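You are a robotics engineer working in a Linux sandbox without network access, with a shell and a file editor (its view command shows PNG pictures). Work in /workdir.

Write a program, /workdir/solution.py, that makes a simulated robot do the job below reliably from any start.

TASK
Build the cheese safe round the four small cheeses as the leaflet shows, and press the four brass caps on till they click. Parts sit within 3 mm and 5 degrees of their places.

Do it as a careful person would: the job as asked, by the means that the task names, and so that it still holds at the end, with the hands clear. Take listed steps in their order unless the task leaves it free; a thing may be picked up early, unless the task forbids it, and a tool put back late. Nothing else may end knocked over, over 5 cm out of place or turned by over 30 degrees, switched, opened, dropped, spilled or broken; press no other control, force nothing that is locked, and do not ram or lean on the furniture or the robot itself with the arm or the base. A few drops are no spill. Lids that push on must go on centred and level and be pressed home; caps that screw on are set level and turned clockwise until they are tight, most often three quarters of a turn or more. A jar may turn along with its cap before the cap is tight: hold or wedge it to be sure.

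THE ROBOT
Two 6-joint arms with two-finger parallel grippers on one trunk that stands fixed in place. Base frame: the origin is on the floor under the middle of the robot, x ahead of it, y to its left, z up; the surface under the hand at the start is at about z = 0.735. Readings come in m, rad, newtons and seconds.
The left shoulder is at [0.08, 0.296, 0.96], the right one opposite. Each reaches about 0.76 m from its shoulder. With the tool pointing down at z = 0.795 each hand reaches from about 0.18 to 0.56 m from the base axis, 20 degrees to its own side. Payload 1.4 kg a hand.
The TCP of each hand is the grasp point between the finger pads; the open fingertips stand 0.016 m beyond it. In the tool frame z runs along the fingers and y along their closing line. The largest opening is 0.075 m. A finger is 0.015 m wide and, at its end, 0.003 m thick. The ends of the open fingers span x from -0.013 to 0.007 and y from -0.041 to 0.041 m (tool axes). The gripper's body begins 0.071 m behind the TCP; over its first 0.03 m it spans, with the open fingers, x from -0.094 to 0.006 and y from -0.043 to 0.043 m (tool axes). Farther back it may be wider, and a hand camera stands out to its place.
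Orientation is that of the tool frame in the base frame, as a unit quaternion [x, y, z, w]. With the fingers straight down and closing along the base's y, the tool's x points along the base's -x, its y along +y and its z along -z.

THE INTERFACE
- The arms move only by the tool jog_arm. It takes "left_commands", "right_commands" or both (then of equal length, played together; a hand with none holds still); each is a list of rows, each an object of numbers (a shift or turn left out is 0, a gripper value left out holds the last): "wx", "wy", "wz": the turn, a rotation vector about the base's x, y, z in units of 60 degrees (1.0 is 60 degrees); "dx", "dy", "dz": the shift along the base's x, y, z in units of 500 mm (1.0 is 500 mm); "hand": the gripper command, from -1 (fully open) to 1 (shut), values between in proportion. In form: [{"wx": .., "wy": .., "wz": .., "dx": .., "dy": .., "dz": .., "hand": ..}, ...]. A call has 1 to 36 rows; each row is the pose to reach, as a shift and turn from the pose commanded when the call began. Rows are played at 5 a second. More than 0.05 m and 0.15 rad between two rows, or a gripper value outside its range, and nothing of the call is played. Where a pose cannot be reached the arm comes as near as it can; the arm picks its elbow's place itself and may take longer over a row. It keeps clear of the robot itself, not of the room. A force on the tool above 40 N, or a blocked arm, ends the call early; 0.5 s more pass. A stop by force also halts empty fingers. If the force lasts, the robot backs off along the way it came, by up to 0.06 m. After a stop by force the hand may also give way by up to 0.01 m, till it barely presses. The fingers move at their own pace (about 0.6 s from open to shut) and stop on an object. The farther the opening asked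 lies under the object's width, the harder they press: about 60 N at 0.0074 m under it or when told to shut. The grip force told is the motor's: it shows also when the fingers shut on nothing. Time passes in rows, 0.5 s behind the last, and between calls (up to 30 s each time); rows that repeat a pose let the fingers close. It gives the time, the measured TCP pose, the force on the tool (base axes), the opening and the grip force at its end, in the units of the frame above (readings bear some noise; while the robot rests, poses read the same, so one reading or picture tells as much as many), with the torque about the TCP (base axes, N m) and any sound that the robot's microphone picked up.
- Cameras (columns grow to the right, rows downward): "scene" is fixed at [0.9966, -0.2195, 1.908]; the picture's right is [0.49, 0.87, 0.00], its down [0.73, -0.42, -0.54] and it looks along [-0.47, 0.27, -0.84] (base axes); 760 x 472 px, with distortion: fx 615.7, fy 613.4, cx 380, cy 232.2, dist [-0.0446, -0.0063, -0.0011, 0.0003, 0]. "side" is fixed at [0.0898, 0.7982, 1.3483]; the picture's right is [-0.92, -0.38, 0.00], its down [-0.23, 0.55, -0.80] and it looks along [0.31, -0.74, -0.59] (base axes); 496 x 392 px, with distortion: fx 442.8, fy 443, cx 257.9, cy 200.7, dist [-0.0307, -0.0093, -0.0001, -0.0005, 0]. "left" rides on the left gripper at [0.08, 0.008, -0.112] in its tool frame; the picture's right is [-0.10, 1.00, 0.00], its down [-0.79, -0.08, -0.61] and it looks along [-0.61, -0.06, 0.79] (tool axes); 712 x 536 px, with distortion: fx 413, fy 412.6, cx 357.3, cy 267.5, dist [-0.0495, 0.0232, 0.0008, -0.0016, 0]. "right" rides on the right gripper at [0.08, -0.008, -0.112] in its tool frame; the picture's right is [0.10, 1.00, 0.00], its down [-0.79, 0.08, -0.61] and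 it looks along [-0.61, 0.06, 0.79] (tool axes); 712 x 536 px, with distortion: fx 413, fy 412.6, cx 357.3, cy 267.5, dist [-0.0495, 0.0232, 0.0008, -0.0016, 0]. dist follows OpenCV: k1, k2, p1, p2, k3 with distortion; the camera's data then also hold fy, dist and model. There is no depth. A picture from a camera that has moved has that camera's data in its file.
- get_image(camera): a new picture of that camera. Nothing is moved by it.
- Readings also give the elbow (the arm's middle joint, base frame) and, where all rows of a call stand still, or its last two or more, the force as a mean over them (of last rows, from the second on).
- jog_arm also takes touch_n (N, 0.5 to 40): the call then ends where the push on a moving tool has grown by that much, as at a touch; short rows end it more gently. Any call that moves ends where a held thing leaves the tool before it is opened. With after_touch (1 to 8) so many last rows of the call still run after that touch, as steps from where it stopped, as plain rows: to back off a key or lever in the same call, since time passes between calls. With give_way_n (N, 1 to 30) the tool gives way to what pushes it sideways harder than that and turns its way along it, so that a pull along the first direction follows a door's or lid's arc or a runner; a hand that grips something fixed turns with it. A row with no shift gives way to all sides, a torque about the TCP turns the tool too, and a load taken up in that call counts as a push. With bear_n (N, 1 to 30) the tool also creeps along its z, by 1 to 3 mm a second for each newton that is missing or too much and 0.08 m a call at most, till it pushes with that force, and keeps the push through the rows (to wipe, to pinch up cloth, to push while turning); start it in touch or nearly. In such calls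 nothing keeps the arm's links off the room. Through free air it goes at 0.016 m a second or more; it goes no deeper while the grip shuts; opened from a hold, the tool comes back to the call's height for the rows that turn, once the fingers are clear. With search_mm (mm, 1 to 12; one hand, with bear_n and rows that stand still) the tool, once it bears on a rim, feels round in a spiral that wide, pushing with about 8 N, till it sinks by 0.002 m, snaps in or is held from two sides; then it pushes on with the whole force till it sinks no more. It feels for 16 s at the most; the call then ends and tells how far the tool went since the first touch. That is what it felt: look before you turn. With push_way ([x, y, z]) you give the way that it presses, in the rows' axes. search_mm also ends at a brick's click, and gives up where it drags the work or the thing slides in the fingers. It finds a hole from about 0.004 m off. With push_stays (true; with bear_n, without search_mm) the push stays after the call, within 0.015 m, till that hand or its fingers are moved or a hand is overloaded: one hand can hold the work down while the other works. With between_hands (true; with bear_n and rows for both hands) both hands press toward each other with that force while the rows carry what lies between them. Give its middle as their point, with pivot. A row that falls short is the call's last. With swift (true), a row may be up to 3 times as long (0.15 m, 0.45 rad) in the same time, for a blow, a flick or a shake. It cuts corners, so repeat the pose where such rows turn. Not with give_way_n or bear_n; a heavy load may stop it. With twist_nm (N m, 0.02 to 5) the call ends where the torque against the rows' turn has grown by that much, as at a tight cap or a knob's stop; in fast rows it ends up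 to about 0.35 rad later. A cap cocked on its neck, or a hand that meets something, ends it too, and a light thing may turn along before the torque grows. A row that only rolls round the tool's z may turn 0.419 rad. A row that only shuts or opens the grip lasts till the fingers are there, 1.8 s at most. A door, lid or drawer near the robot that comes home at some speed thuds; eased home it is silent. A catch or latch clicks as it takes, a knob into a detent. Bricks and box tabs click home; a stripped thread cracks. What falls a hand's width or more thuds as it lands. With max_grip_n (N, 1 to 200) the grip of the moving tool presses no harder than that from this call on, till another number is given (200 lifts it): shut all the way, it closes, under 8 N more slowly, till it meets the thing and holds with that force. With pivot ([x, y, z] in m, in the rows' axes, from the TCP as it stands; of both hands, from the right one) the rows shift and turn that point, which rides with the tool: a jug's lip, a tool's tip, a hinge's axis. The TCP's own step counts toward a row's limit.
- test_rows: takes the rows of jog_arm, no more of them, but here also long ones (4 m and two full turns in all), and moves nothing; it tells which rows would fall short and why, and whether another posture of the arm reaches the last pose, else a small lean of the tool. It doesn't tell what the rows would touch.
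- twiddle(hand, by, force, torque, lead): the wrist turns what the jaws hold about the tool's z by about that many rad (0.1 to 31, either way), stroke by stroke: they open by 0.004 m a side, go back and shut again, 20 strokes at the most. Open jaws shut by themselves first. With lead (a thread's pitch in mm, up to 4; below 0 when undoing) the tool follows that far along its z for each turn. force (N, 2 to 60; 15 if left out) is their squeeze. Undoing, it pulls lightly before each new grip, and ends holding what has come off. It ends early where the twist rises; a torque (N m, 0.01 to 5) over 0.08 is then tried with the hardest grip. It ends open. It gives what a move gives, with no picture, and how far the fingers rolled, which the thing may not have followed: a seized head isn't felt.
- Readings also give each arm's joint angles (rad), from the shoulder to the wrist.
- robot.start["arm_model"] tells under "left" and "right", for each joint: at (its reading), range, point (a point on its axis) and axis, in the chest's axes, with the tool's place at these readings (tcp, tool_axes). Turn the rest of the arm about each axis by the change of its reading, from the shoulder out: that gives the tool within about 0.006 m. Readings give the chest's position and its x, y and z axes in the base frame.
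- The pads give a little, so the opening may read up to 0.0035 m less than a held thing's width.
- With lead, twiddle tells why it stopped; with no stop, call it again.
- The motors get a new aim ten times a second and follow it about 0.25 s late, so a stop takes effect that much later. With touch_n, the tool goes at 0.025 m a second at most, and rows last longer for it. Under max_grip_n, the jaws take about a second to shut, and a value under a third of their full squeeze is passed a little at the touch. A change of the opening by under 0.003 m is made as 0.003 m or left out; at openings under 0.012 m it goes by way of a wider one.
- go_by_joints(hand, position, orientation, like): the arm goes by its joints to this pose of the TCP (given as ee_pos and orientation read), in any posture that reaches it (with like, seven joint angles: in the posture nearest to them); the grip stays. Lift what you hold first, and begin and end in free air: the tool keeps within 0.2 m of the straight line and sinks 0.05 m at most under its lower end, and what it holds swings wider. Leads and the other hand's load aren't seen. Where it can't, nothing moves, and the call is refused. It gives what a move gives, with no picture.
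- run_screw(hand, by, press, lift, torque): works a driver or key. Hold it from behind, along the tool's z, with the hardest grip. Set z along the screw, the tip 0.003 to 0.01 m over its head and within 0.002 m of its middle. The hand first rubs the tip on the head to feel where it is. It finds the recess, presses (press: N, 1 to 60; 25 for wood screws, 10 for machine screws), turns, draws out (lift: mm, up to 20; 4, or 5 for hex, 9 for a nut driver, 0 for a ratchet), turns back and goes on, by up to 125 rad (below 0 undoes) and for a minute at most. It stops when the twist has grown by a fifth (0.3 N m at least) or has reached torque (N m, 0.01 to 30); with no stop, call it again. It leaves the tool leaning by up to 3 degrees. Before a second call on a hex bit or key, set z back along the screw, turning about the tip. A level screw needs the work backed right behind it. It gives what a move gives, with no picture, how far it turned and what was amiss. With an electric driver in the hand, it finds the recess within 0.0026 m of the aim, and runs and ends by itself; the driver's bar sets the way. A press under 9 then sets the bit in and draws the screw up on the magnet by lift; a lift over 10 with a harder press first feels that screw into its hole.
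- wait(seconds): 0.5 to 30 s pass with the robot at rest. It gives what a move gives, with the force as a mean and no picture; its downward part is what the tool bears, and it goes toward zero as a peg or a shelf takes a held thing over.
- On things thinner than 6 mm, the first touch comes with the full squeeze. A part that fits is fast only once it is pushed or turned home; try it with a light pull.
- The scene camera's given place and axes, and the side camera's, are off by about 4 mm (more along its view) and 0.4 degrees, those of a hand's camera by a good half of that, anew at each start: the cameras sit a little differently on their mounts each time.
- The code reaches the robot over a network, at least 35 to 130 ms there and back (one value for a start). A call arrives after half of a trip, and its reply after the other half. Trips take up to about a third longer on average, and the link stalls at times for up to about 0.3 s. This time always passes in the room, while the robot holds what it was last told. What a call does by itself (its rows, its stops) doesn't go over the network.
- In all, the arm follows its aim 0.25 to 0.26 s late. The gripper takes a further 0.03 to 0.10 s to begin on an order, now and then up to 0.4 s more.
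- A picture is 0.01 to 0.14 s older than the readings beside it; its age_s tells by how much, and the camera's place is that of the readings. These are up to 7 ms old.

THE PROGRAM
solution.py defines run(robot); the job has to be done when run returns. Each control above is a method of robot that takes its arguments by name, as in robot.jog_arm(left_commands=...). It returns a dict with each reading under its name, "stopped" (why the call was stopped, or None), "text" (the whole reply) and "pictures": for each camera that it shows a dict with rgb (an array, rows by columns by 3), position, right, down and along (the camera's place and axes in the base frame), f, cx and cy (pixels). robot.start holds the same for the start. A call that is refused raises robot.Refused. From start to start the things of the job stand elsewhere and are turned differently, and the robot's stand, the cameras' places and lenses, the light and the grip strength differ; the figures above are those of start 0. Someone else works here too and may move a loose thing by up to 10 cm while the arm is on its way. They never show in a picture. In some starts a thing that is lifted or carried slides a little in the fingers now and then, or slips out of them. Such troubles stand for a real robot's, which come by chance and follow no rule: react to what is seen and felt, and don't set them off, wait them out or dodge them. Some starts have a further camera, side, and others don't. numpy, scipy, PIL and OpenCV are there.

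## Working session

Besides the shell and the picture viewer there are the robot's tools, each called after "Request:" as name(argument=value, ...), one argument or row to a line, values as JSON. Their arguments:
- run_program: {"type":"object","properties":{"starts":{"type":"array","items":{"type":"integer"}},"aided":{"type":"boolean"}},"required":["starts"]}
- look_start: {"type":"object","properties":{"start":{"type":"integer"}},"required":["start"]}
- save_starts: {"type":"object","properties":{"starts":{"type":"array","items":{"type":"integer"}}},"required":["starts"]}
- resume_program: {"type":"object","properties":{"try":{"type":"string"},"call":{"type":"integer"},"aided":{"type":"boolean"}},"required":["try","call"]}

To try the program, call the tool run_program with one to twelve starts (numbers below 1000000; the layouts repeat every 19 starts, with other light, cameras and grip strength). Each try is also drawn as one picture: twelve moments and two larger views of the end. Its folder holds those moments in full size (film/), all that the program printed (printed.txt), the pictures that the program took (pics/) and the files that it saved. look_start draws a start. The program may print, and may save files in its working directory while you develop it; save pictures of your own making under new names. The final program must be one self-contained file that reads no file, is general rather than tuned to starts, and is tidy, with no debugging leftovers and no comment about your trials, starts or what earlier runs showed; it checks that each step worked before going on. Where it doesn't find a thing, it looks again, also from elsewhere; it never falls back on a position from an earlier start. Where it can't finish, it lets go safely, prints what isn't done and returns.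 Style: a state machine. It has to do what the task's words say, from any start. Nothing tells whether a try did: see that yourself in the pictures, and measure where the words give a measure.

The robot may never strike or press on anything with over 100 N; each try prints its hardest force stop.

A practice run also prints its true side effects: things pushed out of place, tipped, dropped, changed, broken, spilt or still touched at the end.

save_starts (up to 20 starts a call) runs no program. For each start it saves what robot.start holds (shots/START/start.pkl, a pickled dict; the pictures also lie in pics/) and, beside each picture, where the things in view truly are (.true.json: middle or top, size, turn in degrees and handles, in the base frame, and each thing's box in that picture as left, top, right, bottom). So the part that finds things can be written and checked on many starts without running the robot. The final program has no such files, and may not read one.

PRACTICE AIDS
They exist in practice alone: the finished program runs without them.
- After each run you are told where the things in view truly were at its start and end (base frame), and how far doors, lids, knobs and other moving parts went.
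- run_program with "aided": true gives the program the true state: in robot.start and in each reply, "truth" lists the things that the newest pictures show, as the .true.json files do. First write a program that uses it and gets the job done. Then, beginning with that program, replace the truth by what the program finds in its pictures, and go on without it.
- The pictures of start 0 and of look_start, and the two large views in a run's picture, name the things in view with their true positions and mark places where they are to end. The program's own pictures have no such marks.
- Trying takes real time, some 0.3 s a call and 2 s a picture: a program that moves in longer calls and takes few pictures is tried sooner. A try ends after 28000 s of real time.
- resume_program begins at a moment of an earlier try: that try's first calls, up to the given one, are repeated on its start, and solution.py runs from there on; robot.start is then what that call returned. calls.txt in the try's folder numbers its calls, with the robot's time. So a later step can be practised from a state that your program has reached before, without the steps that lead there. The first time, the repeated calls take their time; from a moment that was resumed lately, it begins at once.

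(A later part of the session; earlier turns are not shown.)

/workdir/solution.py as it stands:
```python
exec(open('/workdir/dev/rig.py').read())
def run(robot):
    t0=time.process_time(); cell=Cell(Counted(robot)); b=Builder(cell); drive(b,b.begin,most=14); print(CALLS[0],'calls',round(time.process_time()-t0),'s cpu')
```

Request:
run_program(
  starts=[46,47,38,39,40,48,50,52,56,55,45,41],
  aided=true,
)

```text
start 46: the program ran to its end; ended at 1353 s after 578 calls; force stops 1, the hardest at 40 N; side effects: none; picture: runs/035_start46/film.png
truly, at the start (base frame, m): marble base middle [0.497, 0.056, 0.749], turned 94.0 degrees; grooved post middle [0.568, 0.346, 0.815], turned -91.0 degrees; grooved post middle [0.567, 0.294, 0.815], turned -91.0 degrees; grooved post middle [0.565, 0.242, 0.815], turned -91.0 degrees; grooved post middle [0.564, 0.19, 0.815], turned -91.0 degrees; slatted rack middle [0.592, -0.167, 0.759], turned -100.0 degrees; small round cheese middle [0.343, 0.164, 0.756], turned -96.0 degrees; small round cheese middle [0.335, 0.094, 0.756], turned -26.0 degrees; small round cheese middle [0.363, 0.021, 0.753], turned -117.0 degrees; small round cheese middle [0.303, -0.076, 0.753], turned 149.0 degrees; mesh panel middle [0.314, 0.289, 0.794], turned -89.0 degrees; mesh panel middle [0.364, 0.29, 0.794], turned -89.0 degrees; mesh panel middle [0.414, 0.291, 0.794], turned -89.0 degrees; mesh panel middle [0.464, 0.292, 0.794], turned -89.0 degrees; green roof middle [0.399, -0.273, 0.759], turned -10.0 degrees; brass acorn cap middle [0.663, -0.016, 0.744], turned 51.0 degrees
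truly, at the end (base frame, m): marble base middle [0.497, 0.056, 0.749], turned 94.0 degrees; grooved post middle [0.431, -0.018, 0.821], turned -86.0 degrees; grooved post middle [0.562, 0.131, 0.821], turned -86.0 degrees; grooved post middle [0.571, -0.009, 0.821], turned -86.0 degrees; grooved post middle [0.422, 0.122, 0.821], turned -86.0 degrees; slatted rack middle [0.496, 0.055, 0.781], turned -86.0 degrees; small round cheese middle [0.525, 0.088, 0.78], turned -165.0 degrees; small round cheese middle [0.468, 0.022, 0.78], turned -70.0 degrees; mesh panel middle [0.566, 0.061, 0.817], turned -86.0 degrees; mesh panel middle [0.491, 0.126, 0.817], turned 4.0 degrees; mesh panel middle [0.426, 0.052, 0.817], turned -86.0 degrees; mesh panel middle [0.501, -0.014, 0.817], turned 4.0 degrees; green roof middle [0.496, 0.056, 0.897], turned 4.0 degrees; brass acorn cap middle [0.663, -0.016, 0.744], turned 51.0 degrees; brass acorn cap middle [0.337, -0.352, 0.744], turned -31.0 degrees; brass acorn cap middle [0.431, -0.018, 0.897], turned -101.0 degrees
T 269 the post did not go down
T 571 out of reach
T 571 out of reach
T 571 out of reach
T 571 out of reach
T 571 out of reach
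T 571 out of reach
T 571 out of reach
T 571 out of reach
T 571 out of reach
T 571 out of reach
T 571 out of reach
T 571 out of reach
T 571 out of reach
Not done: 3 x cap
578 calls 175 s cpu

start 47: the program ran to its end; ended at 1669 s after 726 calls; force stops 0; side effects: none; picture: runs/035_start47/film.png
truly, at the start (base frame, m): marble base middle [0.487, 0.122, 0.749], turned -89.0 degrees; grooved post middle [0.575, 0.415, 0.815], turned -90.0 degrees; grooved post middle [0.575, 0.363, 0.815], turned -90.0 degrees; grooved post middle [0.575, 0.311, 0.815], turned -90.0 degrees; grooved post middle [0.575, 0.259, 0.815], turned -90.0 degrees; slatted rack middle [0.589, -0.059, 0.759], turned -106.0 degrees; small round cheese middle [0.319, 0.192, 0.756], turned -87.0 degrees; small round cheese middle [0.344, 0.124, 0.756], turned 120.0 degrees; small round cheese middle [0.326, 0.053, 0.756], turned 53.0 degrees; small round cheese middle [0.315, -0.02, 0.756], turned 108.0 degrees; mesh panel middle [0.353, 0.319, 0.794], turned -90.0 degrees; mesh panel middle [0.403, 0.32, 0.794], turned -90.0 degrees; mesh panel middle [0.453, 0.32, 0.794], turned -90.0 degrees; mesh panel middle [0.503, 0.32, 0.794], turned -90.0 degrees; green roof middle [0.407, -0.167, 0.759], turned -2.0 degrees; brass acorn cap middle [0.481, -0.023, 0.744], turned 19.0 degrees
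truly, at the end (base frame, m): marble base middle [0.487, 0.122, 0.749], turned -89.0 degrees; grooved post middle [0.557, 0.192, 0.821], turned -89.0 degrees; grooved post middle [0.416, 0.191, 0.821], turned -89.0 degrees; grooved post middle [0.418, 0.052, 0.821], turned -89.0 degrees; grooved post middle [0.558, 0.053, 0.821], turned -90.0 degrees; slatted rack middle [0.488, 0.121, 0.781], turned -89.0 degrees; small round cheese middle [0.456, 0.091, 0.78], turned -130.0 degrees; small round cheese middle [0.517, 0.152, 0.78], turned 38.0 degrees; small round cheese middle [0.518, 0.092, 0.78], turned 137.0 degrees; small round cheese middle [0.458, 0.152, 0.78], turned -148.0 degrees; mesh panel middle [0.558, 0.123, 0.817], turned -89.0 degrees; mesh panel middle [0.488, 0.052, 0.817], turned 0.0 degrees; mesh panel middle [0.417, 0.122, 0.817], turned 91.0 degrees; mesh panel middle [0.486, 0.192, 0.817], turned -179.0 degrees; green roof middle [0.487, 0.123, 0.897], turned 0.0 degrees; brass acorn cap middle [0.558, 0.053, 0.897], turned -117.0 degrees
T 183 the cheese sits askew
The cheese safe is built.
726 calls 193 s cpu

start 38: the program ran to its end; ended at 1569 s after 707 calls; force stops 0; side effects: none; picture: runs/035_start38/film.png
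truly, at the start (base frame, m): marble base middle [0.436, 0.126, 0.749], turned -87.0 degrees; grooved post middle [0.52, 0.434, 0.815], turned -74.0 degrees; grooved post middle [0.534, 0.384, 0.815], turned -74.0 degrees; grooved post middle [0.549, 0.334, 0.815], turned -74.0 degrees; grooved post middle [0.563, 0.285, 0.815], turned -74.0 degrees; slatted rack middle [0.519, -0.046, 0.759], turned 92.0 degrees; small round cheese middle [0.248, 0.254, 0.753], turned -24.0 degrees; small round cheese middle [0.248, 0.171, 0.752], turned 14.0 degrees; small round cheese middle [0.29, 0.104, 0.756], turned 52.0 degrees; small round cheese middle [0.279, 0.021, 0.756], turned 78.0 degrees; mesh panel middle [0.283, 0.387, 0.794], turned -90.0 degrees; mesh panel middle [0.333, 0.387, 0.794], turned -90.0 degrees; mesh panel middle [0.383, 0.387, 0.794], turned -90.0 degrees; mesh panel middle [0.433, 0.387, 0.794], turned -90.0 degrees; green roof middle [0.335, -0.116, 0.759], turned -97.0 degrees; brass acorn cap middle [0.529, -0.157, 0.744], turned 120.0 degrees
truly, at the end (base frame, m): marble base middle [0.436, 0.126, 0.749], turned -87.0 degrees; grooved post middle [0.51, 0.06, 0.821], turned -177.0 degrees; grooved post middle [0.502, 0.2, 0.821], turned 93.0 degrees; grooved post middle [0.369, 0.052, 0.821], turned -177.0 degrees; grooved post middle [0.361, 0.192, 0.821], turned -87.0 degrees; slatted rack middle [0.436, 0.126, 0.781], turned 94.0 degrees; small round cheese middle [0.465, 0.158, 0.78], turned 87.0 degrees; small round cheese middle [0.468, 0.099, 0.78], turned -28.0 degrees; small round cheese middle [0.409, 0.095, 0.78], turned 39.0 degrees; small round cheese middle [0.405, 0.154, 0.78], turned 112.0 degrees; mesh panel middle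 [0.506, 0.13, 0.817], turned 93.0 degrees; mesh panel middle [0.366, 0.123, 0.817], turned 93.0 degrees; mesh panel middle [0.432, 0.196, 0.817], turned -177.0 degrees; mesh panel middle [0.44, 0.056, 0.817], turned -177.0 degrees; green roof middle [0.435, 0.127, 0.898], turned -87.0 degrees; brass acorn cap middle [0.369, 0.052, 0.897], turned -129.0 degrees
The cheese safe is built.
707 calls 171 s cpu

start 39: the program ran to its end; ended at 1697 s after 737 calls; force stops 0; side effects: none; picture: runs/035_start39/film.png
truly, at the start (base frame, m): marble base middle [0.435, 0.042, 0.749], turned -91.0 degrees; grooved post middle [0.526, 0.342, 0.815], turned -91.0 degrees; grooved post middle [0.525, 0.29, 0.815], turned -91.0 degrees; grooved post middle [0.524, 0.238, 0.815], turned -91.0 degrees; grooved post middle [0.523, 0.186, 0.815], turned -91.0 degrees; slatted rack middle [0.505, -0.149, 0.759], turned -95.0 degrees; small round cheese middle [0.283, 0.152, 0.756], turned 168.0 degrees; small round cheese middle [0.264, 0.089, 0.756], turned -21.0 degrees; small round cheese middle [0.262, 0.019, 0.756], turned 49.0 degrees; small round cheese middle [0.261, -0.051, 0.756], turned 119.0 degrees; mesh panel middle [0.299, 0.28, 0.794], turned -91.0 degrees; mesh panel middle [0.348, 0.279, 0.794], turned -91.0 degrees; mesh panel middle [0.398, 0.277, 0.794], turned -91.0 degrees; mesh panel middle [0.448, 0.276, 0.794], turned -91.0 degrees; green roof middle [0.325, -0.205, 0.759], turned -92.0 degrees; brass acorn cap middle [0.58, -0.053, 0.744], turned 95.0 degrees
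truly, at the end (base frame, m): marble base middle [0.435, 0.042, 0.749], turned -91.0 degrees; grooved post middle [0.366, 0.113, 0.821], turned -1.0 degrees; grooved post middle [0.506, 0.11, 0.821], turned 0.0 degrees; grooved post middle [0.363, -0.027, 0.821], turned -1.0 degrees; grooved post middle [0.503, -0.03, 0.821], turned -1.0 degrees; slatted rack middle [0.435, 0.042, 0.781], turned 180.0 degrees; small round cheese middle [0.465, 0.071, 0.78], turned -58.0 degrees; small round cheese middle [0.465, 0.013, 0.78], turned 37.0 degrees; small round cheese middle [0.405, 0.073, 0.78], turned 123.0 degrees; small round cheese middle [0.404, 0.013, 0.78], turned 46.0 degrees; mesh panel middle [0.505, 0.041, 0.817], turned -91.0 degrees; mesh panel middle [0.436, 0.111, 0.817], turned 179.0 degrees; mesh panel middle [0.365, 0.043, 0.817], turned 89.0 degrees; mesh panel middle [0.433, -0.028, 0.817], turned -1.0 degrees; green roof middle [0.435, 0.041, 0.898], turned -91.0 degrees; brass acorn cap middle [0.506, 0.11, 0.897], turned 136.0 degrees
The cheese safe is built.
737 calls 224 s cpu

start 40: the program ran to its end; ended at 1110 s after 438 calls; force stops 0; side effects: safe panel0 is still touched; picture: runs/035_start40/film.png
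truly, at the start (base frame, m): marble base middle [0.481, 0.113, 0.749], turned -84.0 degrees; grooved post middle [0.578, 0.414, 0.815], turned -90.0 degrees; grooved post middle [0.579, 0.362, 0.815], turned -90.0 degrees; grooved post middle [0.579, 0.31, 0.815], turned -90.0 degrees; grooved post middle [0.579, 0.258, 0.815], turned -90.0 degrees; slatted rack middle [0.583, -0.072, 0.759], turned -86.0 degrees; small round cheese middle [0.629, 0.196, 0.748], turned 81.0 degrees; small round cheese middle [0.29, 0.213, 0.752], turned 36.0 degrees; small round cheese middle [0.33, 0.062, 0.756], turned 50.0 degrees; small round cheese middle [0.326, -0.088, 0.748], turned -2.0 degrees; mesh panel middle [0.353, 0.338, 0.794], turned -90.0 degrees; mesh panel middle [0.403, 0.338, 0.794], turned -90.0 degrees; mesh panel middle [0.453, 0.338, 0.794], turned -90.0 degrees; mesh panel middle [0.503, 0.338, 0.794], turned -90.0 degrees; green roof middle [0.398, -0.249, 0.759], turned -16.0 degrees; brass acorn cap middle [0.28, -0.028, 0.744], turned -12.0 degrees
truly, at the end (base frame, m): marble base middle [0.481, 0.113, 0.749], turned -84.0 degrees; grooved post middle [0.543, 0.191, 0.821], turned -173.0 degrees; grooved post middle [0.404, 0.175, 0.821], turned -85.0 degrees; grooved post middle [0.419, 0.037, 0.821], turned -174.0 degrees; grooved post middle [0.558, 0.051, 0.821], turned -83.0 degrees; slatted rack middle [0.481, 0.114, 0.781], turned -84.0 degrees; small round cheese middle [0.455, 0.081, 0.78], turned -60.0 degrees; small round cheese middle [0.449, 0.14, 0.78], turned 88.0 degrees; small round cheese middle [0.517, 0.087, 0.78], turned 74.0 degrees; small round cheese middle [0.508, 0.147, 0.78], turned 59.0 degrees; mesh panel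 middle [0.277, 0.445, 1.0], turned -146.0 degrees; mesh panel middle [0.403, 0.338, 0.794], turned -90.0 degrees; mesh panel middle [0.55, 0.121, 0.817], turned 96.0 degrees; mesh panel middle [0.503, 0.338, 0.794], turned -90.0 degrees; green roof middle [0.398, -0.249, 0.759], turned -16.0 degrees; brass acorn cap middle [0.28, -0.028, 0.744], turned -12.0 degrees
T 44 stopped in row 5 (right hand): the held thing left the tool;
T 436 out of reach
T 436 out of reach
T 437 out of reach
T 437 out of reach
T 437 out of reach
T 437 out of reach
T 437 out of reach
T 437 out of reach
T 437 out of reach
T 437 out of reach
T 437 out of reach
T 437 out of reach
T 437 out of reach
Not done: 3 x panel, 1 x roof, 4 x cap
438 calls 173 s cpu

start 48: the program ran to its end; ended at 1821 s after 824 calls; force stops 0; side effects: none; picture: runs/035_start48/film.png
truly, at the start (base frame, m): marble base middle [0.432, 0.037, 0.749], turned -95.0 degrees; grooved post middle [0.527, 0.359, 0.815], turned -88.0 degrees; grooved post middle [0.528, 0.307, 0.815], turned -88.0 degrees; grooved post middle [0.53, 0.255, 0.815], turned -88.0 degrees; grooved post middle [0.532, 0.203, 0.815], turned -88.0 degrees; slatted rack middle [0.513, -0.167, 0.759], turned -95.0 degrees; small round cheese middle [0.351, 0.173, 0.748], turned -6.0 degrees; small round cheese middle [0.28, 0.082, 0.756], turned -20.0 degrees; small round cheese middle [0.28, 0.012, 0.756], turned 50.0 degrees; small round cheese middle [0.28, -0.058, 0.756], turned 120.0 degrees; mesh panel middle [0.283, 0.287, 0.794], turned -90.0 degrees; mesh panel middle [0.333, 0.287, 0.794], turned -90.0 degrees; mesh panel middle [0.383, 0.287, 0.794], turned -90.0 degrees; mesh panel middle [0.433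, 0.287, 0.794], turned -90.0 degrees; green roof middle [0.35, -0.19, 0.759], turned -90.0 degrees; brass acorn cap middle [0.228, -0.127, 0.744], turned -156.0 degrees
truly, at the end (base frame, m): marble base middle [0.432, 0.037, 0.749], turned -95.0 degrees; grooved post middle [0.508, 0.1, 0.821], turned 176.0 degrees; grooved post middle [0.368, 0.113, 0.821], turned -95.0 degrees; grooved post middle [0.356, -0.027, 0.821], turned -95.0 degrees; grooved post middle [0.496, -0.039, 0.821], turned -95.0 degrees; slatted rack middle [0.432, 0.037, 0.781], turned 86.0 degrees; small round cheese middle [0.4, 0.008, 0.78], turned -71.0 degrees; small round cheese middle [0.405, 0.069, 0.78], turned 49.0 degrees; small round cheese middle [0.461, 0.005, 0.78], turned -101.0 degrees; small round cheese middle [0.464, 0.064, 0.78], turned -82.0 degrees; mesh panel middle [0.502, 0.03, 0.817], turned -95.0 degrees; mesh panel middle [0.437, 0.106, 0.817], turned 175.0 degrees; mesh panel middle [0.362, 0.042, 0.817], turned -95.0 degrees; mesh panel middle [0.426, -0.033, 0.817], turned -5.0 degrees; green roof middle [0.431, 0.037, 0.897], turned -95.0 degrees; brass acorn cap middle [0.356, -0.027, 0.897], turned 145.0 degrees
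T 444 the panel did not go down
T 590 missed the cap
The cheese safe is built.
824 calls 251 s cpu

start 50: the program did not end by itself; ended at 66 s after 25 calls; force stops 0; side effects: safe rack is still touched; picture: runs/035_start50/film.png
truly, at the start (base frame, m): marble base middle [0.436, 0.056, 0.749], turned -89.0 degrees; grooved post middle [0.547, 0.356, 0.815], turned -91.0 degrees; grooved post middle [0.545, 0.304, 0.815], turned -91.0 degrees; grooved post middle [0.544, 0.252, 0.815], turned -91.0 degrees; grooved post middle [0.543, 0.2, 0.815], turned -91.0 degrees; slatted rack middle [0.539, -0.139, 0.759], turned -173.0 degrees; small round cheese middle [0.265, 0.16, 0.756], turned 165.0 degrees; small round cheese middle [0.417, -0.105, 0.748], turned 165.0 degrees; small round cheese middle [0.243, -0.126, 0.748], turned -82.0 degrees; small round cheese middle [0.28, -0.058, 0.756], turned 120.0 degrees; mesh panel middle [0.278, 0.279, 0.794], turned -86.0 degrees; mesh panel middle [0.328, 0.282, 0.794], turned -86.0 degrees; mesh panel middle [0.378, 0.286, 0.794], turned -86.0 degrees; mesh panel middle [0.428, 0.289, 0.794], turned -86.0 degrees; green roof middle [0.321, -0.26, 0.759], turned 173.0 degrees; brass acorn cap middle [0.33, -0.12, 0.744], turned 76.0 degrees
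truly, at the end (base frame, m): marble base middle [0.436, 0.056, 0.749], turned -89.0 degrees; grooved post middle [0.547, 0.356, 0.815], turned -91.0 degrees; grooved post middle [0.545, 0.304, 0.815], turned -91.0 degrees; grooved post middle [0.544, 0.252, 0.815], turned -91.0 degrees; grooved post middle [0.543, 0.2, 0.815], turned -91.0 degrees; slatted rack middle [0.437, 0.052, 0.817], turned -179.0 degrees; small round cheese middle [0.265, 0.16, 0.756], turned 165.0 degrees; small round cheese middle [0.417, -0.105, 0.748], turned 165.0 degrees; small round cheese middle [0.243, -0.126, 0.748], turned -82.0 degrees; small round cheese middle [0.28, -0.058, 0.756], turned 120.0 degrees; mesh panel middle [0.278, 0.279, 0.794], turned -86.0 degrees; mesh panel middle [0.328, 0.282, 0.794], turned -86.0 degrees; mesh panel middle [0.378, 0.286, 0.794], turned -86.0 degrees; mesh panel middle [0.428, 0.289, 0.794], turned -86.0 degrees; green roof middle [0.321, -0.26, 0.759], turned 173.0 degrees; brass acorn cap middle [0.33, -0.12, 0.744], turned 76.0 degrees

start 52: the program did not end by itself; ended at 119 s after 44 calls; force stops 0; side effects: none; picture: runs/035_start52/film.png
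truly, at the start (base frame, m): marble base middle [0.42, 0.149, 0.749], turned -93.0 degrees; grooved post middle [0.534, 0.454, 0.815], turned -80.0 degrees; grooved post middle [0.544, 0.403, 0.815], turned -80.0 degrees; grooved post middle [0.553, 0.351, 0.815], turned -80.0 degrees; grooved post middle [0.563, 0.3, 0.815], turned -80.0 degrees; slatted rack middle [0.583, -0.197, 0.759], turned -8.0 degrees; small round cheese middle [0.268, 0.259, 0.756], turned -87.0 degrees; small round cheese middle [0.277, -0.035, 0.748], turned 162.0 degrees; small round cheese middle [0.516, -0.029, 0.748], turned 136.0 degrees; small round cheese middle [0.274, 0.094, 0.756], turned 136.0 degrees; mesh panel middle [0.289, 0.386, 0.794], turned -90.0 degrees; mesh panel middle [0.339, 0.386, 0.794], turned -90.0 degrees; mesh panel middle [0.389, 0.387, 0.794], turned -90.0 degrees; mesh panel middle [0.439, 0.387, 0.794], turned -90.0 degrees; green roof middle [0.329, -0.183, 0.759], turned -95.0 degrees; brass acorn cap middle [0.572, 0.243, 0.744], turned 69.0 degrees
truly, at the end (base frame, m): marble base middle [0.42, 0.149, 0.749], turned -93.0 degrees; grooved post middle [0.534, 0.454, 0.815], turned -80.0 degrees; grooved post middle [0.544, 0.403, 0.815], turned -80.0 degrees; grooved post middle [0.553, 0.351, 0.815], turned -80.0 degrees; grooved post middle [0.563, 0.3, 0.815], turned -80.0 degrees; slatted rack middle [0.421, 0.149, 0.781], turned -4.0 degrees; small round cheese middle [0.268, 0.259, 0.756], turned -87.0 degrees; small round cheese middle [0.277, -0.035, 0.748], turned 162.0 degrees; small round cheese middle [0.516, -0.029, 0.748], turned 136.0 degrees; small round cheese middle [0.274, 0.094, 0.756], turned 136.0 degrees; mesh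 panel middle [0.289, 0.386, 0.794], turned -90.0 degrees; mesh panel middle [0.339, 0.386, 0.794], turned -90.0 degrees; mesh panel middle [0.389, 0.387, 0.794], turned -90.0 degrees; mesh panel middle [0.439, 0.387, 0.794], turned -90.0 degrees; green roof middle [0.329, -0.183, 0.759], turned -95.0 degrees; brass acorn cap middle [0.572, 0.243, 0.744], turned 69.0 degrees

start 56: the program ran to its end; ended at 1546 s after 690 calls; force stops 0; side effects: none; picture: runs/035_start56/film.png
truly, at the start (base frame, m): marble base middle [0.484, 0.037, 0.749], turned -86.0 degrees; grooved post middle [0.61, 0.346, 0.815], turned -87.0 degrees; grooved post middle [0.613, 0.295, 0.815], turned -87.0 degrees; grooved post middle [0.616, 0.243, 0.815], turned -87.0 degrees; grooved post middle [0.62, 0.191, 0.815], turned -87.0 degrees; slatted rack middle [0.573, -0.144, 0.759], turned -100.0 degrees; small round cheese middle [0.33, 0.152, 0.756], turned -90.0 degrees; small round cheese middle [0.33, 0.082, 0.756], turned -20.0 degrees; small round cheese middle [0.33, 0.012, 0.756], turned 50.0 degrees; small round cheese middle [0.451, -0.131, 0.748], turned -35.0 degrees; mesh panel middle [0.324, 0.283, 0.794], turned -92.0 degrees; mesh panel middle [0.374, 0.281, 0.794], turned -92.0 degrees; mesh panel middle [0.424, 0.28, 0.794], turned -92.0 degrees; mesh panel middle [0.474, 0.278, 0.794], turned -92.0 degrees; green roof middle [0.394, -0.28, 0.759], turned 175.0 degrees; brass acorn cap middle [0.319, -0.116, 0.744], turned -88.0 degrees
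truly, at the end (base frame, m): marble base middle [0.484, 0.037, 0.749], turned -86.0 degrees; grooved post middle [0.558, -0.029, 0.821], turned -86.0 degrees; grooved post middle [0.409, 0.102, 0.821], turned -87.0 degrees; grooved post middle [0.549, 0.111, 0.821], turned -176.0 degrees; grooved post middle [0.418, -0.038, 0.821], turned -86.0 degrees; slatted rack middle [0.484, 0.037, 0.781], turned -87.0 degrees; small round cheese middle [0.454, 0.066, 0.78], turned -12.0 degrees; small round cheese middle [0.513, 0.068, 0.78], turned 162.0 degrees; small round cheese middle [0.516, 0.008, 0.78], turned 103.0 degrees; small round cheese middle [0.455, 0.006, 0.78], turned 28.0 degrees; mesh panel middle [0.478, 0.106, 0.817], turned 4.0 degrees; mesh panel middle [0.413, 0.032, 0.817], turned -86.0 degrees; mesh panel middle [0.487, -0.033, 0.817], turned 3.0 degrees; mesh panel middle [0.553, 0.04, 0.817], turned -87.0 degrees; green roof middle [0.483, 0.036, 0.897], turned -176.0 degrees; brass acorn cap middle [0.549, 0.111, 0.897], turned -139.0 degrees
T 80 the cheese sits askew
T 237 the post did not go down
T 255 the post did not go down
T 273 the post did not go down
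T 290 the post did not go down
T 682 out of reach
T 682 out of reach
T 683 out of reach
T 683 out of reach
T 683 out of reach
T 683 out of reach
T 683 out of reach
T 683 out of reach
T 683 out of reach
Not done: 3 x cap
690 calls 175 s cpu

start 55: the program ran to its end; ended at 1942 s after 857 calls; force stops 0; side effects: none; picture: runs/035_start55/film.png
truly, at the start (base frame, m): marble base middle [0.439, 0.068, 0.749], turned -91.0 degrees; grooved post middle [0.551, 0.363, 0.815], turned -91.0 degrees; grooved post middle [0.55, 0.311, 0.815], turned -91.0 degrees; grooved post middle [0.549, 0.259, 0.815], turned -91.0 degrees; grooved post middle [0.548, 0.207, 0.815], turned -91.0 degrees; slatted rack middle [0.504, -0.108, 0.759], turned -84.0 degrees; small round cheese middle [0.606, 0.111, 0.748], turned 159.0 degrees; small round cheese middle [0.235, 0.133, 0.752], turned -168.0 degrees; small round cheese middle [0.398, -0.124, 0.748], turned 144.0 degrees; small round cheese middle [0.259, -0.083, 0.756], turned 117.0 degrees; mesh panel middle [0.274, 0.291, 0.794], turned -94.0 degrees; mesh panel middle [0.324, 0.288, 0.794], turned -94.0 degrees; mesh panel middle [0.374, 0.284, 0.794], turned -94.0 degrees; mesh panel middle [0.424, 0.281, 0.794], turned -94.0 degrees; green roof middle [0.332, -0.291, 0.759], turned 171.0 degrees; brass acorn cap middle [0.6, -0.105, 0.744], turned 157.0 degrees
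truly, at the end (base frame, m): marble base middle [0.439, 0.067, 0.749], turned -90.0 degrees; grooved post middle [0.51, 0.137, 0.821], turned 180.0 degrees; grooved post middle [0.369, -0.002, 0.821], turned -93.0 degrees; grooved post middle [0.37, 0.137, 0.821], turned -91.0 degrees; grooved post middle [0.509, -0.003, 0.821], turned -87.0 degrees; slatted rack middle [0.44, 0.068, 0.781], turned 90.0 degrees; small round cheese middle [0.409, 0.038, 0.78], turned -152.0 degrees; small round cheese middle [0.41, 0.099, 0.78], turned 26.0 degrees; small round cheese middle [0.47, 0.096, 0.78], turned -125.0 degrees; small round cheese middle [0.471, 0.041, 0.78], turned 164.0 degrees; mesh panel middle [0.509, 0.067, 0.817], turned -90.0 degrees; mesh panel middle [0.324, 0.288, 0.794], turned -94.0 degrees; mesh panel middle [0.374, 0.284, 0.794], turned -94.0 degrees; mesh panel middle [0.444, -0.123, 0.789], turned -90.0 degrees; green roof middle [0.332, -0.291, 0.759], turned 171.0 degrees; brass acorn cap middle [0.6, -0.105, 0.744], turned 157.0 degrees
T 387 the panel rests on a post
T 411 the panel did not go down
T 454 the panel did not go down
T 503 the panel did not go down
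T 543 the panel did not go down
T 577 the panel did not go down
T 618 the panel did not go down
T 651 the panel did not go down
T 693 the panel rests on a post
T 732 the panel rests on a post
T 747 the panel rests on a post
T 790 the panel did not go down
T 830 the panel did not go down
T 850 the panel rests on a post
Not done: 3 x panel, 1 x roof, 4 x cap
857 calls 167 s cpu

start 45: the program ran to its end; ended at 2133 s after 940 calls; force stops 0; side effects: none; picture: runs/035_start45/film.png
truly, at the start (base frame, m): marble base middle [0.484, 0.112, 0.749], turned -88.0 degrees; grooved post middle [0.611, 0.403, 0.815], turned -97.0 degrees; grooved post middle [0.604, 0.352, 0.815], turned -97.0 degrees; grooved post middle [0.598, 0.3, 0.815], turned -97.0 degrees; grooved post middle [0.591, 0.249, 0.815], turned -97.0 degrees; slatted rack middle [0.591, -0.087, 0.759], turned 176.0 degrees; small round cheese middle [0.286, 0.198, 0.748], turned -15.0 degrees; small round cheese middle [0.342, 0.092, 0.756], turned -21.0 degrees; small round cheese middle [0.342, 0.022, 0.756], turned 49.0 degrees; small round cheese middle [0.414, -0.049, 0.748], turned -64.0 degrees; mesh panel middle [0.34, 0.336, 0.794], turned -91.0 degrees; mesh panel middle [0.39, 0.335, 0.794], turned -91.0 degrees; mesh panel middle [0.44, 0.334, 0.794], turned -91.0 degrees; mesh panel middle [0.49, 0.334, 0.794], turned -91.0 degrees; green roof middle [0.4, -0.229, 0.759], turned -85.0 degrees; brass acorn cap middle [0.752, -0.213, 0.744], turned -3.0 degrees
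truly, at the end (base frame, m): marble base middle [0.484, 0.112, 0.749], turned -88.0 degrees; grooved post middle [0.551, 0.185, 0.821], turned -178.0 degrees; grooved post middle [0.411, 0.18, 0.821], turned -88.0 degrees; grooved post middle [0.416, 0.04, 0.821], turned -91.0 degrees; grooved post middle [0.556, 0.045, 0.821], turned -87.0 degrees; slatted rack middle [0.483, 0.112, 0.781], turned -177.0 degrees; small round cheese middle [0.455, 0.078, 0.78], turned -40.0 degrees; small round cheese middle [0.511, 0.144, 0.78], turned -171.0 degrees; small round cheese middle [0.515, 0.084, 0.78], turned 69.0 degrees; small round cheese middle [0.449, 0.142, 0.78], turned -111.0 degrees; mesh panel middle [0.556, 0.066, 0.82], turned -160.0 degrees; mesh panel middle [0.591, -0.123, 0.789], turned -45.0 degrees; mesh panel middle [0.477, 0.147, 0.803], turned 45.0 degrees; mesh panel middle [0.49, 0.334, 0.794], turned -91.0 degrees; green roof middle [0.4, -0.229, 0.759], turned -85.0 degrees; brass acorn cap middle [0.752, -0.213, 0.744], turned -3.0 degrees
T 173 the cheese did not go down
T 321 stopped in row 36 (right hand): the arm was blocked; the com
T 488 the panel rests on a post
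T 697 the panel rests on a post
T 733 the panel rests on a post
T 760 the panel rests on a post
T 782 the panel rests on a post
T 798 the panel rests on a post
T 822 the panel rests on a post
T 838 the panel rests on a post
T 864 the panel rests on a post
T 884 the panel rests on a post
T 909 the panel rests on a post
T 933 the panel rests on a post
Not done: 4 x panel, 1 x roof, 4 x cap
940 calls 249 s cpu

start 41: the program ran to its end; ended at 1960 s after 849 calls; force stops 0; side effects: none; picture: runs/035_start41/film.png
truly, at the start (base frame, m): marble base middle [0.482, 0.047, 0.749], turned -90.0 degrees; grooved post middle [0.613, 0.35, 0.815], turned -93.0 degrees; grooved post middle [0.611, 0.298, 0.815], turned -93.0 degrees; grooved post middle [0.608, 0.246, 0.815], turned -93.0 degrees; grooved post middle [0.606, 0.194, 0.815], turned -93.0 degrees; slatted rack middle [0.571, -0.136, 0.759], turned -90.0 degrees; small round cheese middle [0.353, 0.105, 0.756], turned -151.0 degrees; small round cheese middle [0.44, 0.175, 0.748], turned -174.0 degrees; small round cheese middle [0.305, 0.174, 0.756], turned 83.0 degrees; small round cheese middle [0.33, -0.058, 0.756], turned 120.0 degrees; mesh panel middle [0.333, 0.287, 0.794], turned -90.0 degrees; mesh panel middle [0.383, 0.287, 0.794], turned -90.0 degrees; mesh panel middle [0.433, 0.287, 0.794], turned -90.0 degrees; mesh panel middle [0.483, 0.287, 0.794], turned -90.0 degrees; green roof middle [0.408, -0.308, 0.759], turned 89.0 degrees; brass acorn cap middle [0.36, -0.129, 0.744], turned 23.0 degrees
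truly, at the end (base frame, m): marble base middle [0.482, 0.047, 0.749], turned -90.0 degrees; grooved post middle [0.552, 0.117, 0.821], turned 180.0 degrees; grooved post middle [0.412, 0.117, 0.821], turned -90.0 degrees; grooved post middle [0.412, -0.023, 0.821], turned -90.0 degrees; grooved post middle [0.552, -0.023, 0.821], turned -90.0 degrees; slatted rack middle [0.482, 0.047, 0.781], turned -91.0 degrees; small round cheese middle [0.452, 0.078, 0.78], turned 144.0 degrees; small round cheese middle [0.512, 0.077, 0.78], turned -9.0 degrees; small round cheese middle [0.451, 0.017, 0.78], turned 83.0 degrees; small round cheese middle [0.51, 0.016, 0.78], turned 120.0 degrees; mesh panel middle [0.552, 0.047, 0.817], turned -90.0 degrees; mesh panel middle [0.412, 0.046, 0.817], turned 90.0 degrees; mesh panel middle [0.481, 0.117, 0.817], turned 180.0 degrees; mesh panel middle [0.481, -0.023, 0.817], turned -180.0 degrees; green roof middle [0.482, 0.047, 0.898], turned 90.0 degrees; brass acorn cap middle [0.412, -0.023, 0.897], turned -167.0 degrees
T 369 the panel did not go down
T 482 the panel rests on a post
The cheese safe is built.
849 calls 260 s cpu
```

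```bash
cd /workdir; awk 'NR%3==0' /tmp/mem.txt | head -40; dmesg 2>/dev/null | tail -5; tail -n 4 runs/035_start50/log.txt runs/035_start52/log.txt | cut -c1-200; cat runs/035_start50/printed.txt runs/035_start52/printed.txt; ls -la --time-style=full-iso runs/035_start50/log.txt runs/035_start52/log.txt runs/035_start5[02]/solution.py
```

```text
08:08:27 382 3602
08:13:26 3721 263 0 0 300 0 0 278 0 0 333 0 0 308 0 0 319 0 0 325 0 0 310 0 0 320 0 0 306 0 0 272 0 0 322
08:19:10 3744 240 0 0 339 0 0 331 0 0 338 0 0 347 0 0 354 0 0 355 0 0 374 0 0 366 0 0 330 0 0 377
08:22:11 3579 405 0 0 361 0 0 298 0 0 293 0 0 299 0 0 353 0 0 355 0 0 335 0 0 360 0 0 408 0 0 310
08:25:11 3565 419 0 0 310 0 0 293 0 0 343 0 0 355 0 0 310 0 0 354 0 0 361 0 0 366 0 0 338 0 0 310
08:28:11 3675 309 0 0 342 0 0 329 0 0 350 0 0 344 0 0 342 0 0 307 0 0 355 0 0 358 0 0 326 0 0 344
08:31:11 3595 388 0 0 342 0 0 334 0 0 328 0 0 335 0 0 321 0 0 355 0 0 352 0 0 358 0 0 329 0 0 321
08:34:11 3617 367 0 0 341 0 0 333 0 0 327 0 0 343 0 0 320 0 0 354 0 0 351 0 0 357 0 0 328 0 0 322
08:37:12 3598 386 0 0 340 0 0 330 0 0 290 0 0 331 0 0 338 0 0 351 0 0 349 0 0 358 0 0 292 0 0 318
08:40:12 3677 307 0 0 355 0 0 337 0 0 291 0 0 344 0 0 347 0 0 351 0 0 351 0 0 359 0 0 319 0 0 358
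08:43:12 3761 223 0 0 337 0 0 352 0 0 330 0 0 354 0 0 352 0 0 385 0 0 306 0 0 358 0 0 325 0 0 365
08:46:12 3336 648 0 0 339 0 0 334 0 0 361 0 0 339 0 0 349 0 0 352 0 0 324 0 0 325 0 0 310
08:49:12 3224 760 0 0 311 0 0 337 0 0 292 0 0 309 0 0 349 0 0 322 0 0 339 0 0 297 0 0 339
08:52:12 3186 798 0 0 294 0 0 326 0 0 292 0 0 307 0 0 312 0 0 347 0 0 351 0 0 299 0 0 331
08:55:12 2985 999 0 0 320 0 0 301 0 0 350 0 0 351 0 0 326 0 0 354 0 0 319 0 0 341
08:58:12 3029 954 0 0 340 0 0 328 0 0 330 0 0 348 0 0 344 0 0 363 0 0 319 0 0 329
09:01:12 2711 1273 0 0 361 0 0 332 0 0 349 0 0 301 0 0 357 0 0 323 0 0 354
09:04:12 1585 2399 0 0 279 0 0 332 0 0 309 0 0 314
09:07:12 1387 2597 0 0 330 0 0 339 0 0 353
09:10:12 1039 2945 0 0 332 0 0 341
09:13:12 705 3279 0 0 328
09:16:12 595 3389
09:19:13 375 3609
==> runs/035_start50/log.txt <==
[21] grasp miss [0.96 1.   3.54] opening 12.5 54.6
[23] look right 0.2s base0 n128 s0.86 x2 d1.1,0.4,0.6 r0.2 | rack0 n245 s0.74 x1 d-1.0,-0.5,0.0 r0.3 | panel3 n23 s0.94 x0 d-0.0,0.0,0.0 r0.0
[23] in hand [ 2.49  0.28  2.02 -0.07  0.1   0.22]
[23] == carry

==> runs/035_start52/log.txt <==
[43]    offset [ 0.  0.  0.  0. -0. -0.] ERR 1.0 0.1 -0.5 yaw 1.0 tilt 0.0/0.0
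[44] look right 0.3s base0 n179 s1.00 x1 d0.4,0.2,0.4 r0.0 | rack0 n263 s0.74 x2 d0.1,-0.3,1.8 r0.7 | panel2 n106 s0.91 x2 d-0.1,0.3,-0.0 r0.1 | panel3 n75 s0.95 x0 d-0.0,0.0,-0.1 r0.0
[44]    offset [ 0.12 -0.33  1.79 -0.02 -0.05 -0.71] ERR 1.1 -0.3 1.3 yaw 0.3 tilt 0.1/0.0
[44] == choose
-rw-r--r-- 1 agent agent 3365 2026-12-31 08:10:42.369199609 +0000 runs/035_start50/log.txt
-rw-r--r-- 1 agent agent  217 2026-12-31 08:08:37.923411839 +0000 runs/035_start50/solution.py
-rw-r--r-- 1 agent agent 5987 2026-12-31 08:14:51.692524759 +0000 runs/035_start52/log.txt
-rw-r--r-- 1 agent agent  217 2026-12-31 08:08:36.941070996 +0000 runs/035_start52/solution.py
```

```bash
cd /workdir && for r in 46:571 40:436 56:682; do echo "--- $r"; n=${r#*:}; awk -v n=$n '{s=substr($1,2,length($1)-2)+0} s>=n-14 && s<=n' runs/035_start${r%:*}/log.txt | grep -v " look " | head -24 | cut -c1-190; done
```

```text
--- 46:571
[557] grasp miss [-0.84  0.37 -0.86] opening 16.3 60.0
[558] clinch 10 [-2.57  0.29 -2.72] [0.32 0.08 9.17]
[559] HEARD snap
[559] clinch 16 [-3.03  0.34 -4.69] [ 1.7   1.08 14.99]
[562] == choose
[562] move cap right 6.4 [ 0.44 -0.07  0.74] Place tilt 46 45 [ 0.57 -0.02  0.88] [-11.32  -1.32  15.36] 0.005
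[562] == reach
[565]   again cap [ 0.44 -0.08  0.74]
[565]   found cap [ 0.44 -0.08  0.74] 1.29
[565] reach True True 0.4 1.4
[565] == grasp
[569] grasp miss [-0.31  0.31  1.6 ] opening 15.7 60.2
[571] in hand [ 1.34 -0.27  1.75 -0.42  0.48  0.34]
[571] == carry
[571] TROUBLE out of reach
[571] == recover
[571] == carry
[571] TROUBLE out of reach
[571] == recover
[571] == carry
[571] TROUBLE out of reach
[571] == recover
[571] == carry
[571] TROUBLE out of reach
--- 40:436
[422]    offset [-0.27  1.16 -0.24 -0.18 -0.01 -0.22] ERR 0.4 0.9 -0.7 yaw 0.8 tilt 0.2/1.0
[422] == release
[424] == inspect
[425]    offset [ 0.17  0.57 -0.06  0.54  0.31 -0.43] ERR 1.2 0.6 0.4 yaw -0.4 tilt 0.6/0.0
[426]    offset [ 0.15  0.57 -0.14  0.53  0.3  -0.42] ERR 1.2 0.6 0.4 yaw -0.4 tilt 0.6/0.0
[426] == choose
[426] move panel left 0.8 [0.35 0.34 0.74] Place tilt 30 30 [0.48 0.04 0.76] [  0.   0. 107.] 0.0
[426] == reach
[430] reach True True 0.1 0.1
[430] == grasp
[434] grasp miss [-0.36  0.99 -1.94] opening 11.0 57.0
[436] in hand [10.84  0.42  1.58 -0.39 -2.59  0.46]
[436] == carry
[436] TROUBLE out of reach
[436] == recover
[436] == carry
[436] TROUBLE out of reach
[436] == recover
--- 56:682
[668] grasp miss [-1.03  0.59 -0.39] opening 16.7 50.1
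[669] clinch 10 [-1.11  0.81 -2.85] [ 0.22 -0.38  8.82]
[670] HEARD snap
[670] clinch 16 [-2.97  0.99 -5.96] [-1.85  0.59 13.07]
[673] == choose
[673] move cap right 3.3 [ 0.63 -0.25  0.74] Place tilt 40 50 [ 0.56 -0.03  0.89] [-8.29 -0.   14.79] 0.005
[673] == reach
[676]   again cap [ 0.62 -0.25  0.74]
[676]   found cap [ 0.62 -0.25  0.74] 1.48
[676] reach True True 1.7 0.7
[676] == grasp
[680] grasp miss [1.41 0.12 2.89] opening 16.8 49.9
[682] in hand [ 3.19 -0.14  1.52 -0.72  1.3   0.12]
[682] == carry
[682] TROUBLE out of reach
[682] == recover
[682] == carry
[682] TROUBLE out of reach
[682] == recover
```

```bash
cd /workdir; ls; wc -l src/*; ls dev; ps aux | head -20
```

```text
dev
pics
runs
shots
solution.py
src
start0
v
    17 src/00_head.py
    99 src/10_math.py
   168 src/20_solids.py
   123 src/25_parts.py
    49 src/26_hand.py
    82 src/30_camera.py
   107 src/40_fit.py
    94 src/45_seek.py
   201 src/50_belief.py
   307 src/60_arm.py
   380 src/70_cell.py
   248 src/75_plan.py
   468 src/80_build.py
  2343 total
__pycache__
armfit.py
base.py
basefits.pkl
batch.py
calib.py
calib_016.pkl
capfit.py
caps.py
cells
clock27.txt
det.py
ed.py
edges.py
err.py
fake.py
feas.py
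feas.sh
finger.pkl
fingerfit.py
fit0.py
flip.py
geom.py
kin_check.py
lg.sh
lib0.py
load.py
ortho.py
partfit.py
plot.py
rig.py
sheet.py
show.py
t.py
t2.py
t3.py
t4.py
t5.py
tmpmodels.py
truth.py
why.py
zoom.py
USER       PID %CPU %MEM    VSZ   RSS TTY      STAT START   TIME COMMAND
root         1  0.6  0.3  67396 14452 ?        S<Ll Dec30   4:19 /process_api --firecracker-init --addr 0.0.0.0:2024 --max-ws-buffer-size 32768 --block-local-connections --log-vsock-port 5002 --control-vsock-port 5001 --listen-vsock-port 2024 --tcp-readiness-only --auth-required
root         2  0.0  0.0      0     0 ?        S    Dec30   0:00 [kthreadd]
root         3  0.0  0.0      0     0 ?        S    Dec30   0:00 [pool_workqueue_release]
root         4  0.0  0.0      0     0 ?        I<   Dec30   0:00 [kworker/R-rcu_gp]
root         5  0.0  0.0      0     0 ?        I<   Dec30   0:00 [kworker/R-sync_wq]
root         6  0.0  0.0      0     0 ?        I<   Dec30   0:00 [kworker/R-kvfree_rcu_reclaim]
root         7  0.0  0.0      0     0 ?        I<   Dec30   0:00 [kworker/R-slub_flushwq]
root         8  0.0  0.0      0     0 ?        I<   Dec30   0:00 [kworker/R-netns]
root        10  0.0  0.0      0     0 ?        I<   Dec30   0:00 [kworker/0:0H-kblockd]
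root        13  0.0  0.0      0     0 ?        I<   Dec30   0:00 [kworker/R-mm_percpu_wq]
root        14  0.0  0.0      0     0 ?        S    Dec30   0:01 [ksoftirqd/0]
root        15  0.0  0.0      0     0 ?        I    Dec30   0:11 [rcu_preempt]
root        16  0.0  0.0      0     0 ?        S    Dec30   0:00 [rcu_exp_par_gp_kthread_worker/0]
root        17  0.0  0.0      0     0 ?        S    Dec30   0:00 [rcu_exp_gp_kthread_worker]
root        18  0.0  0.0      0     0 ?        S    Dec30   0:00 [migration/0]
root        19  0.0  0.0      0     0 ?        I<   Dec30   0:00 [kworker/R-vmap_drain]
root        20  0.0  0.0      0     0 ?        I<   Dec30   0:00 [kworker/R-vmap_drain_helpers]
root        21  0.0  0.0      0     0 ?        S    Dec30   0:00 [cpuhp/0]
root        22  0.0  0.0      0     0 ?        S    Dec30   0:00 [cpuhp/1]
```

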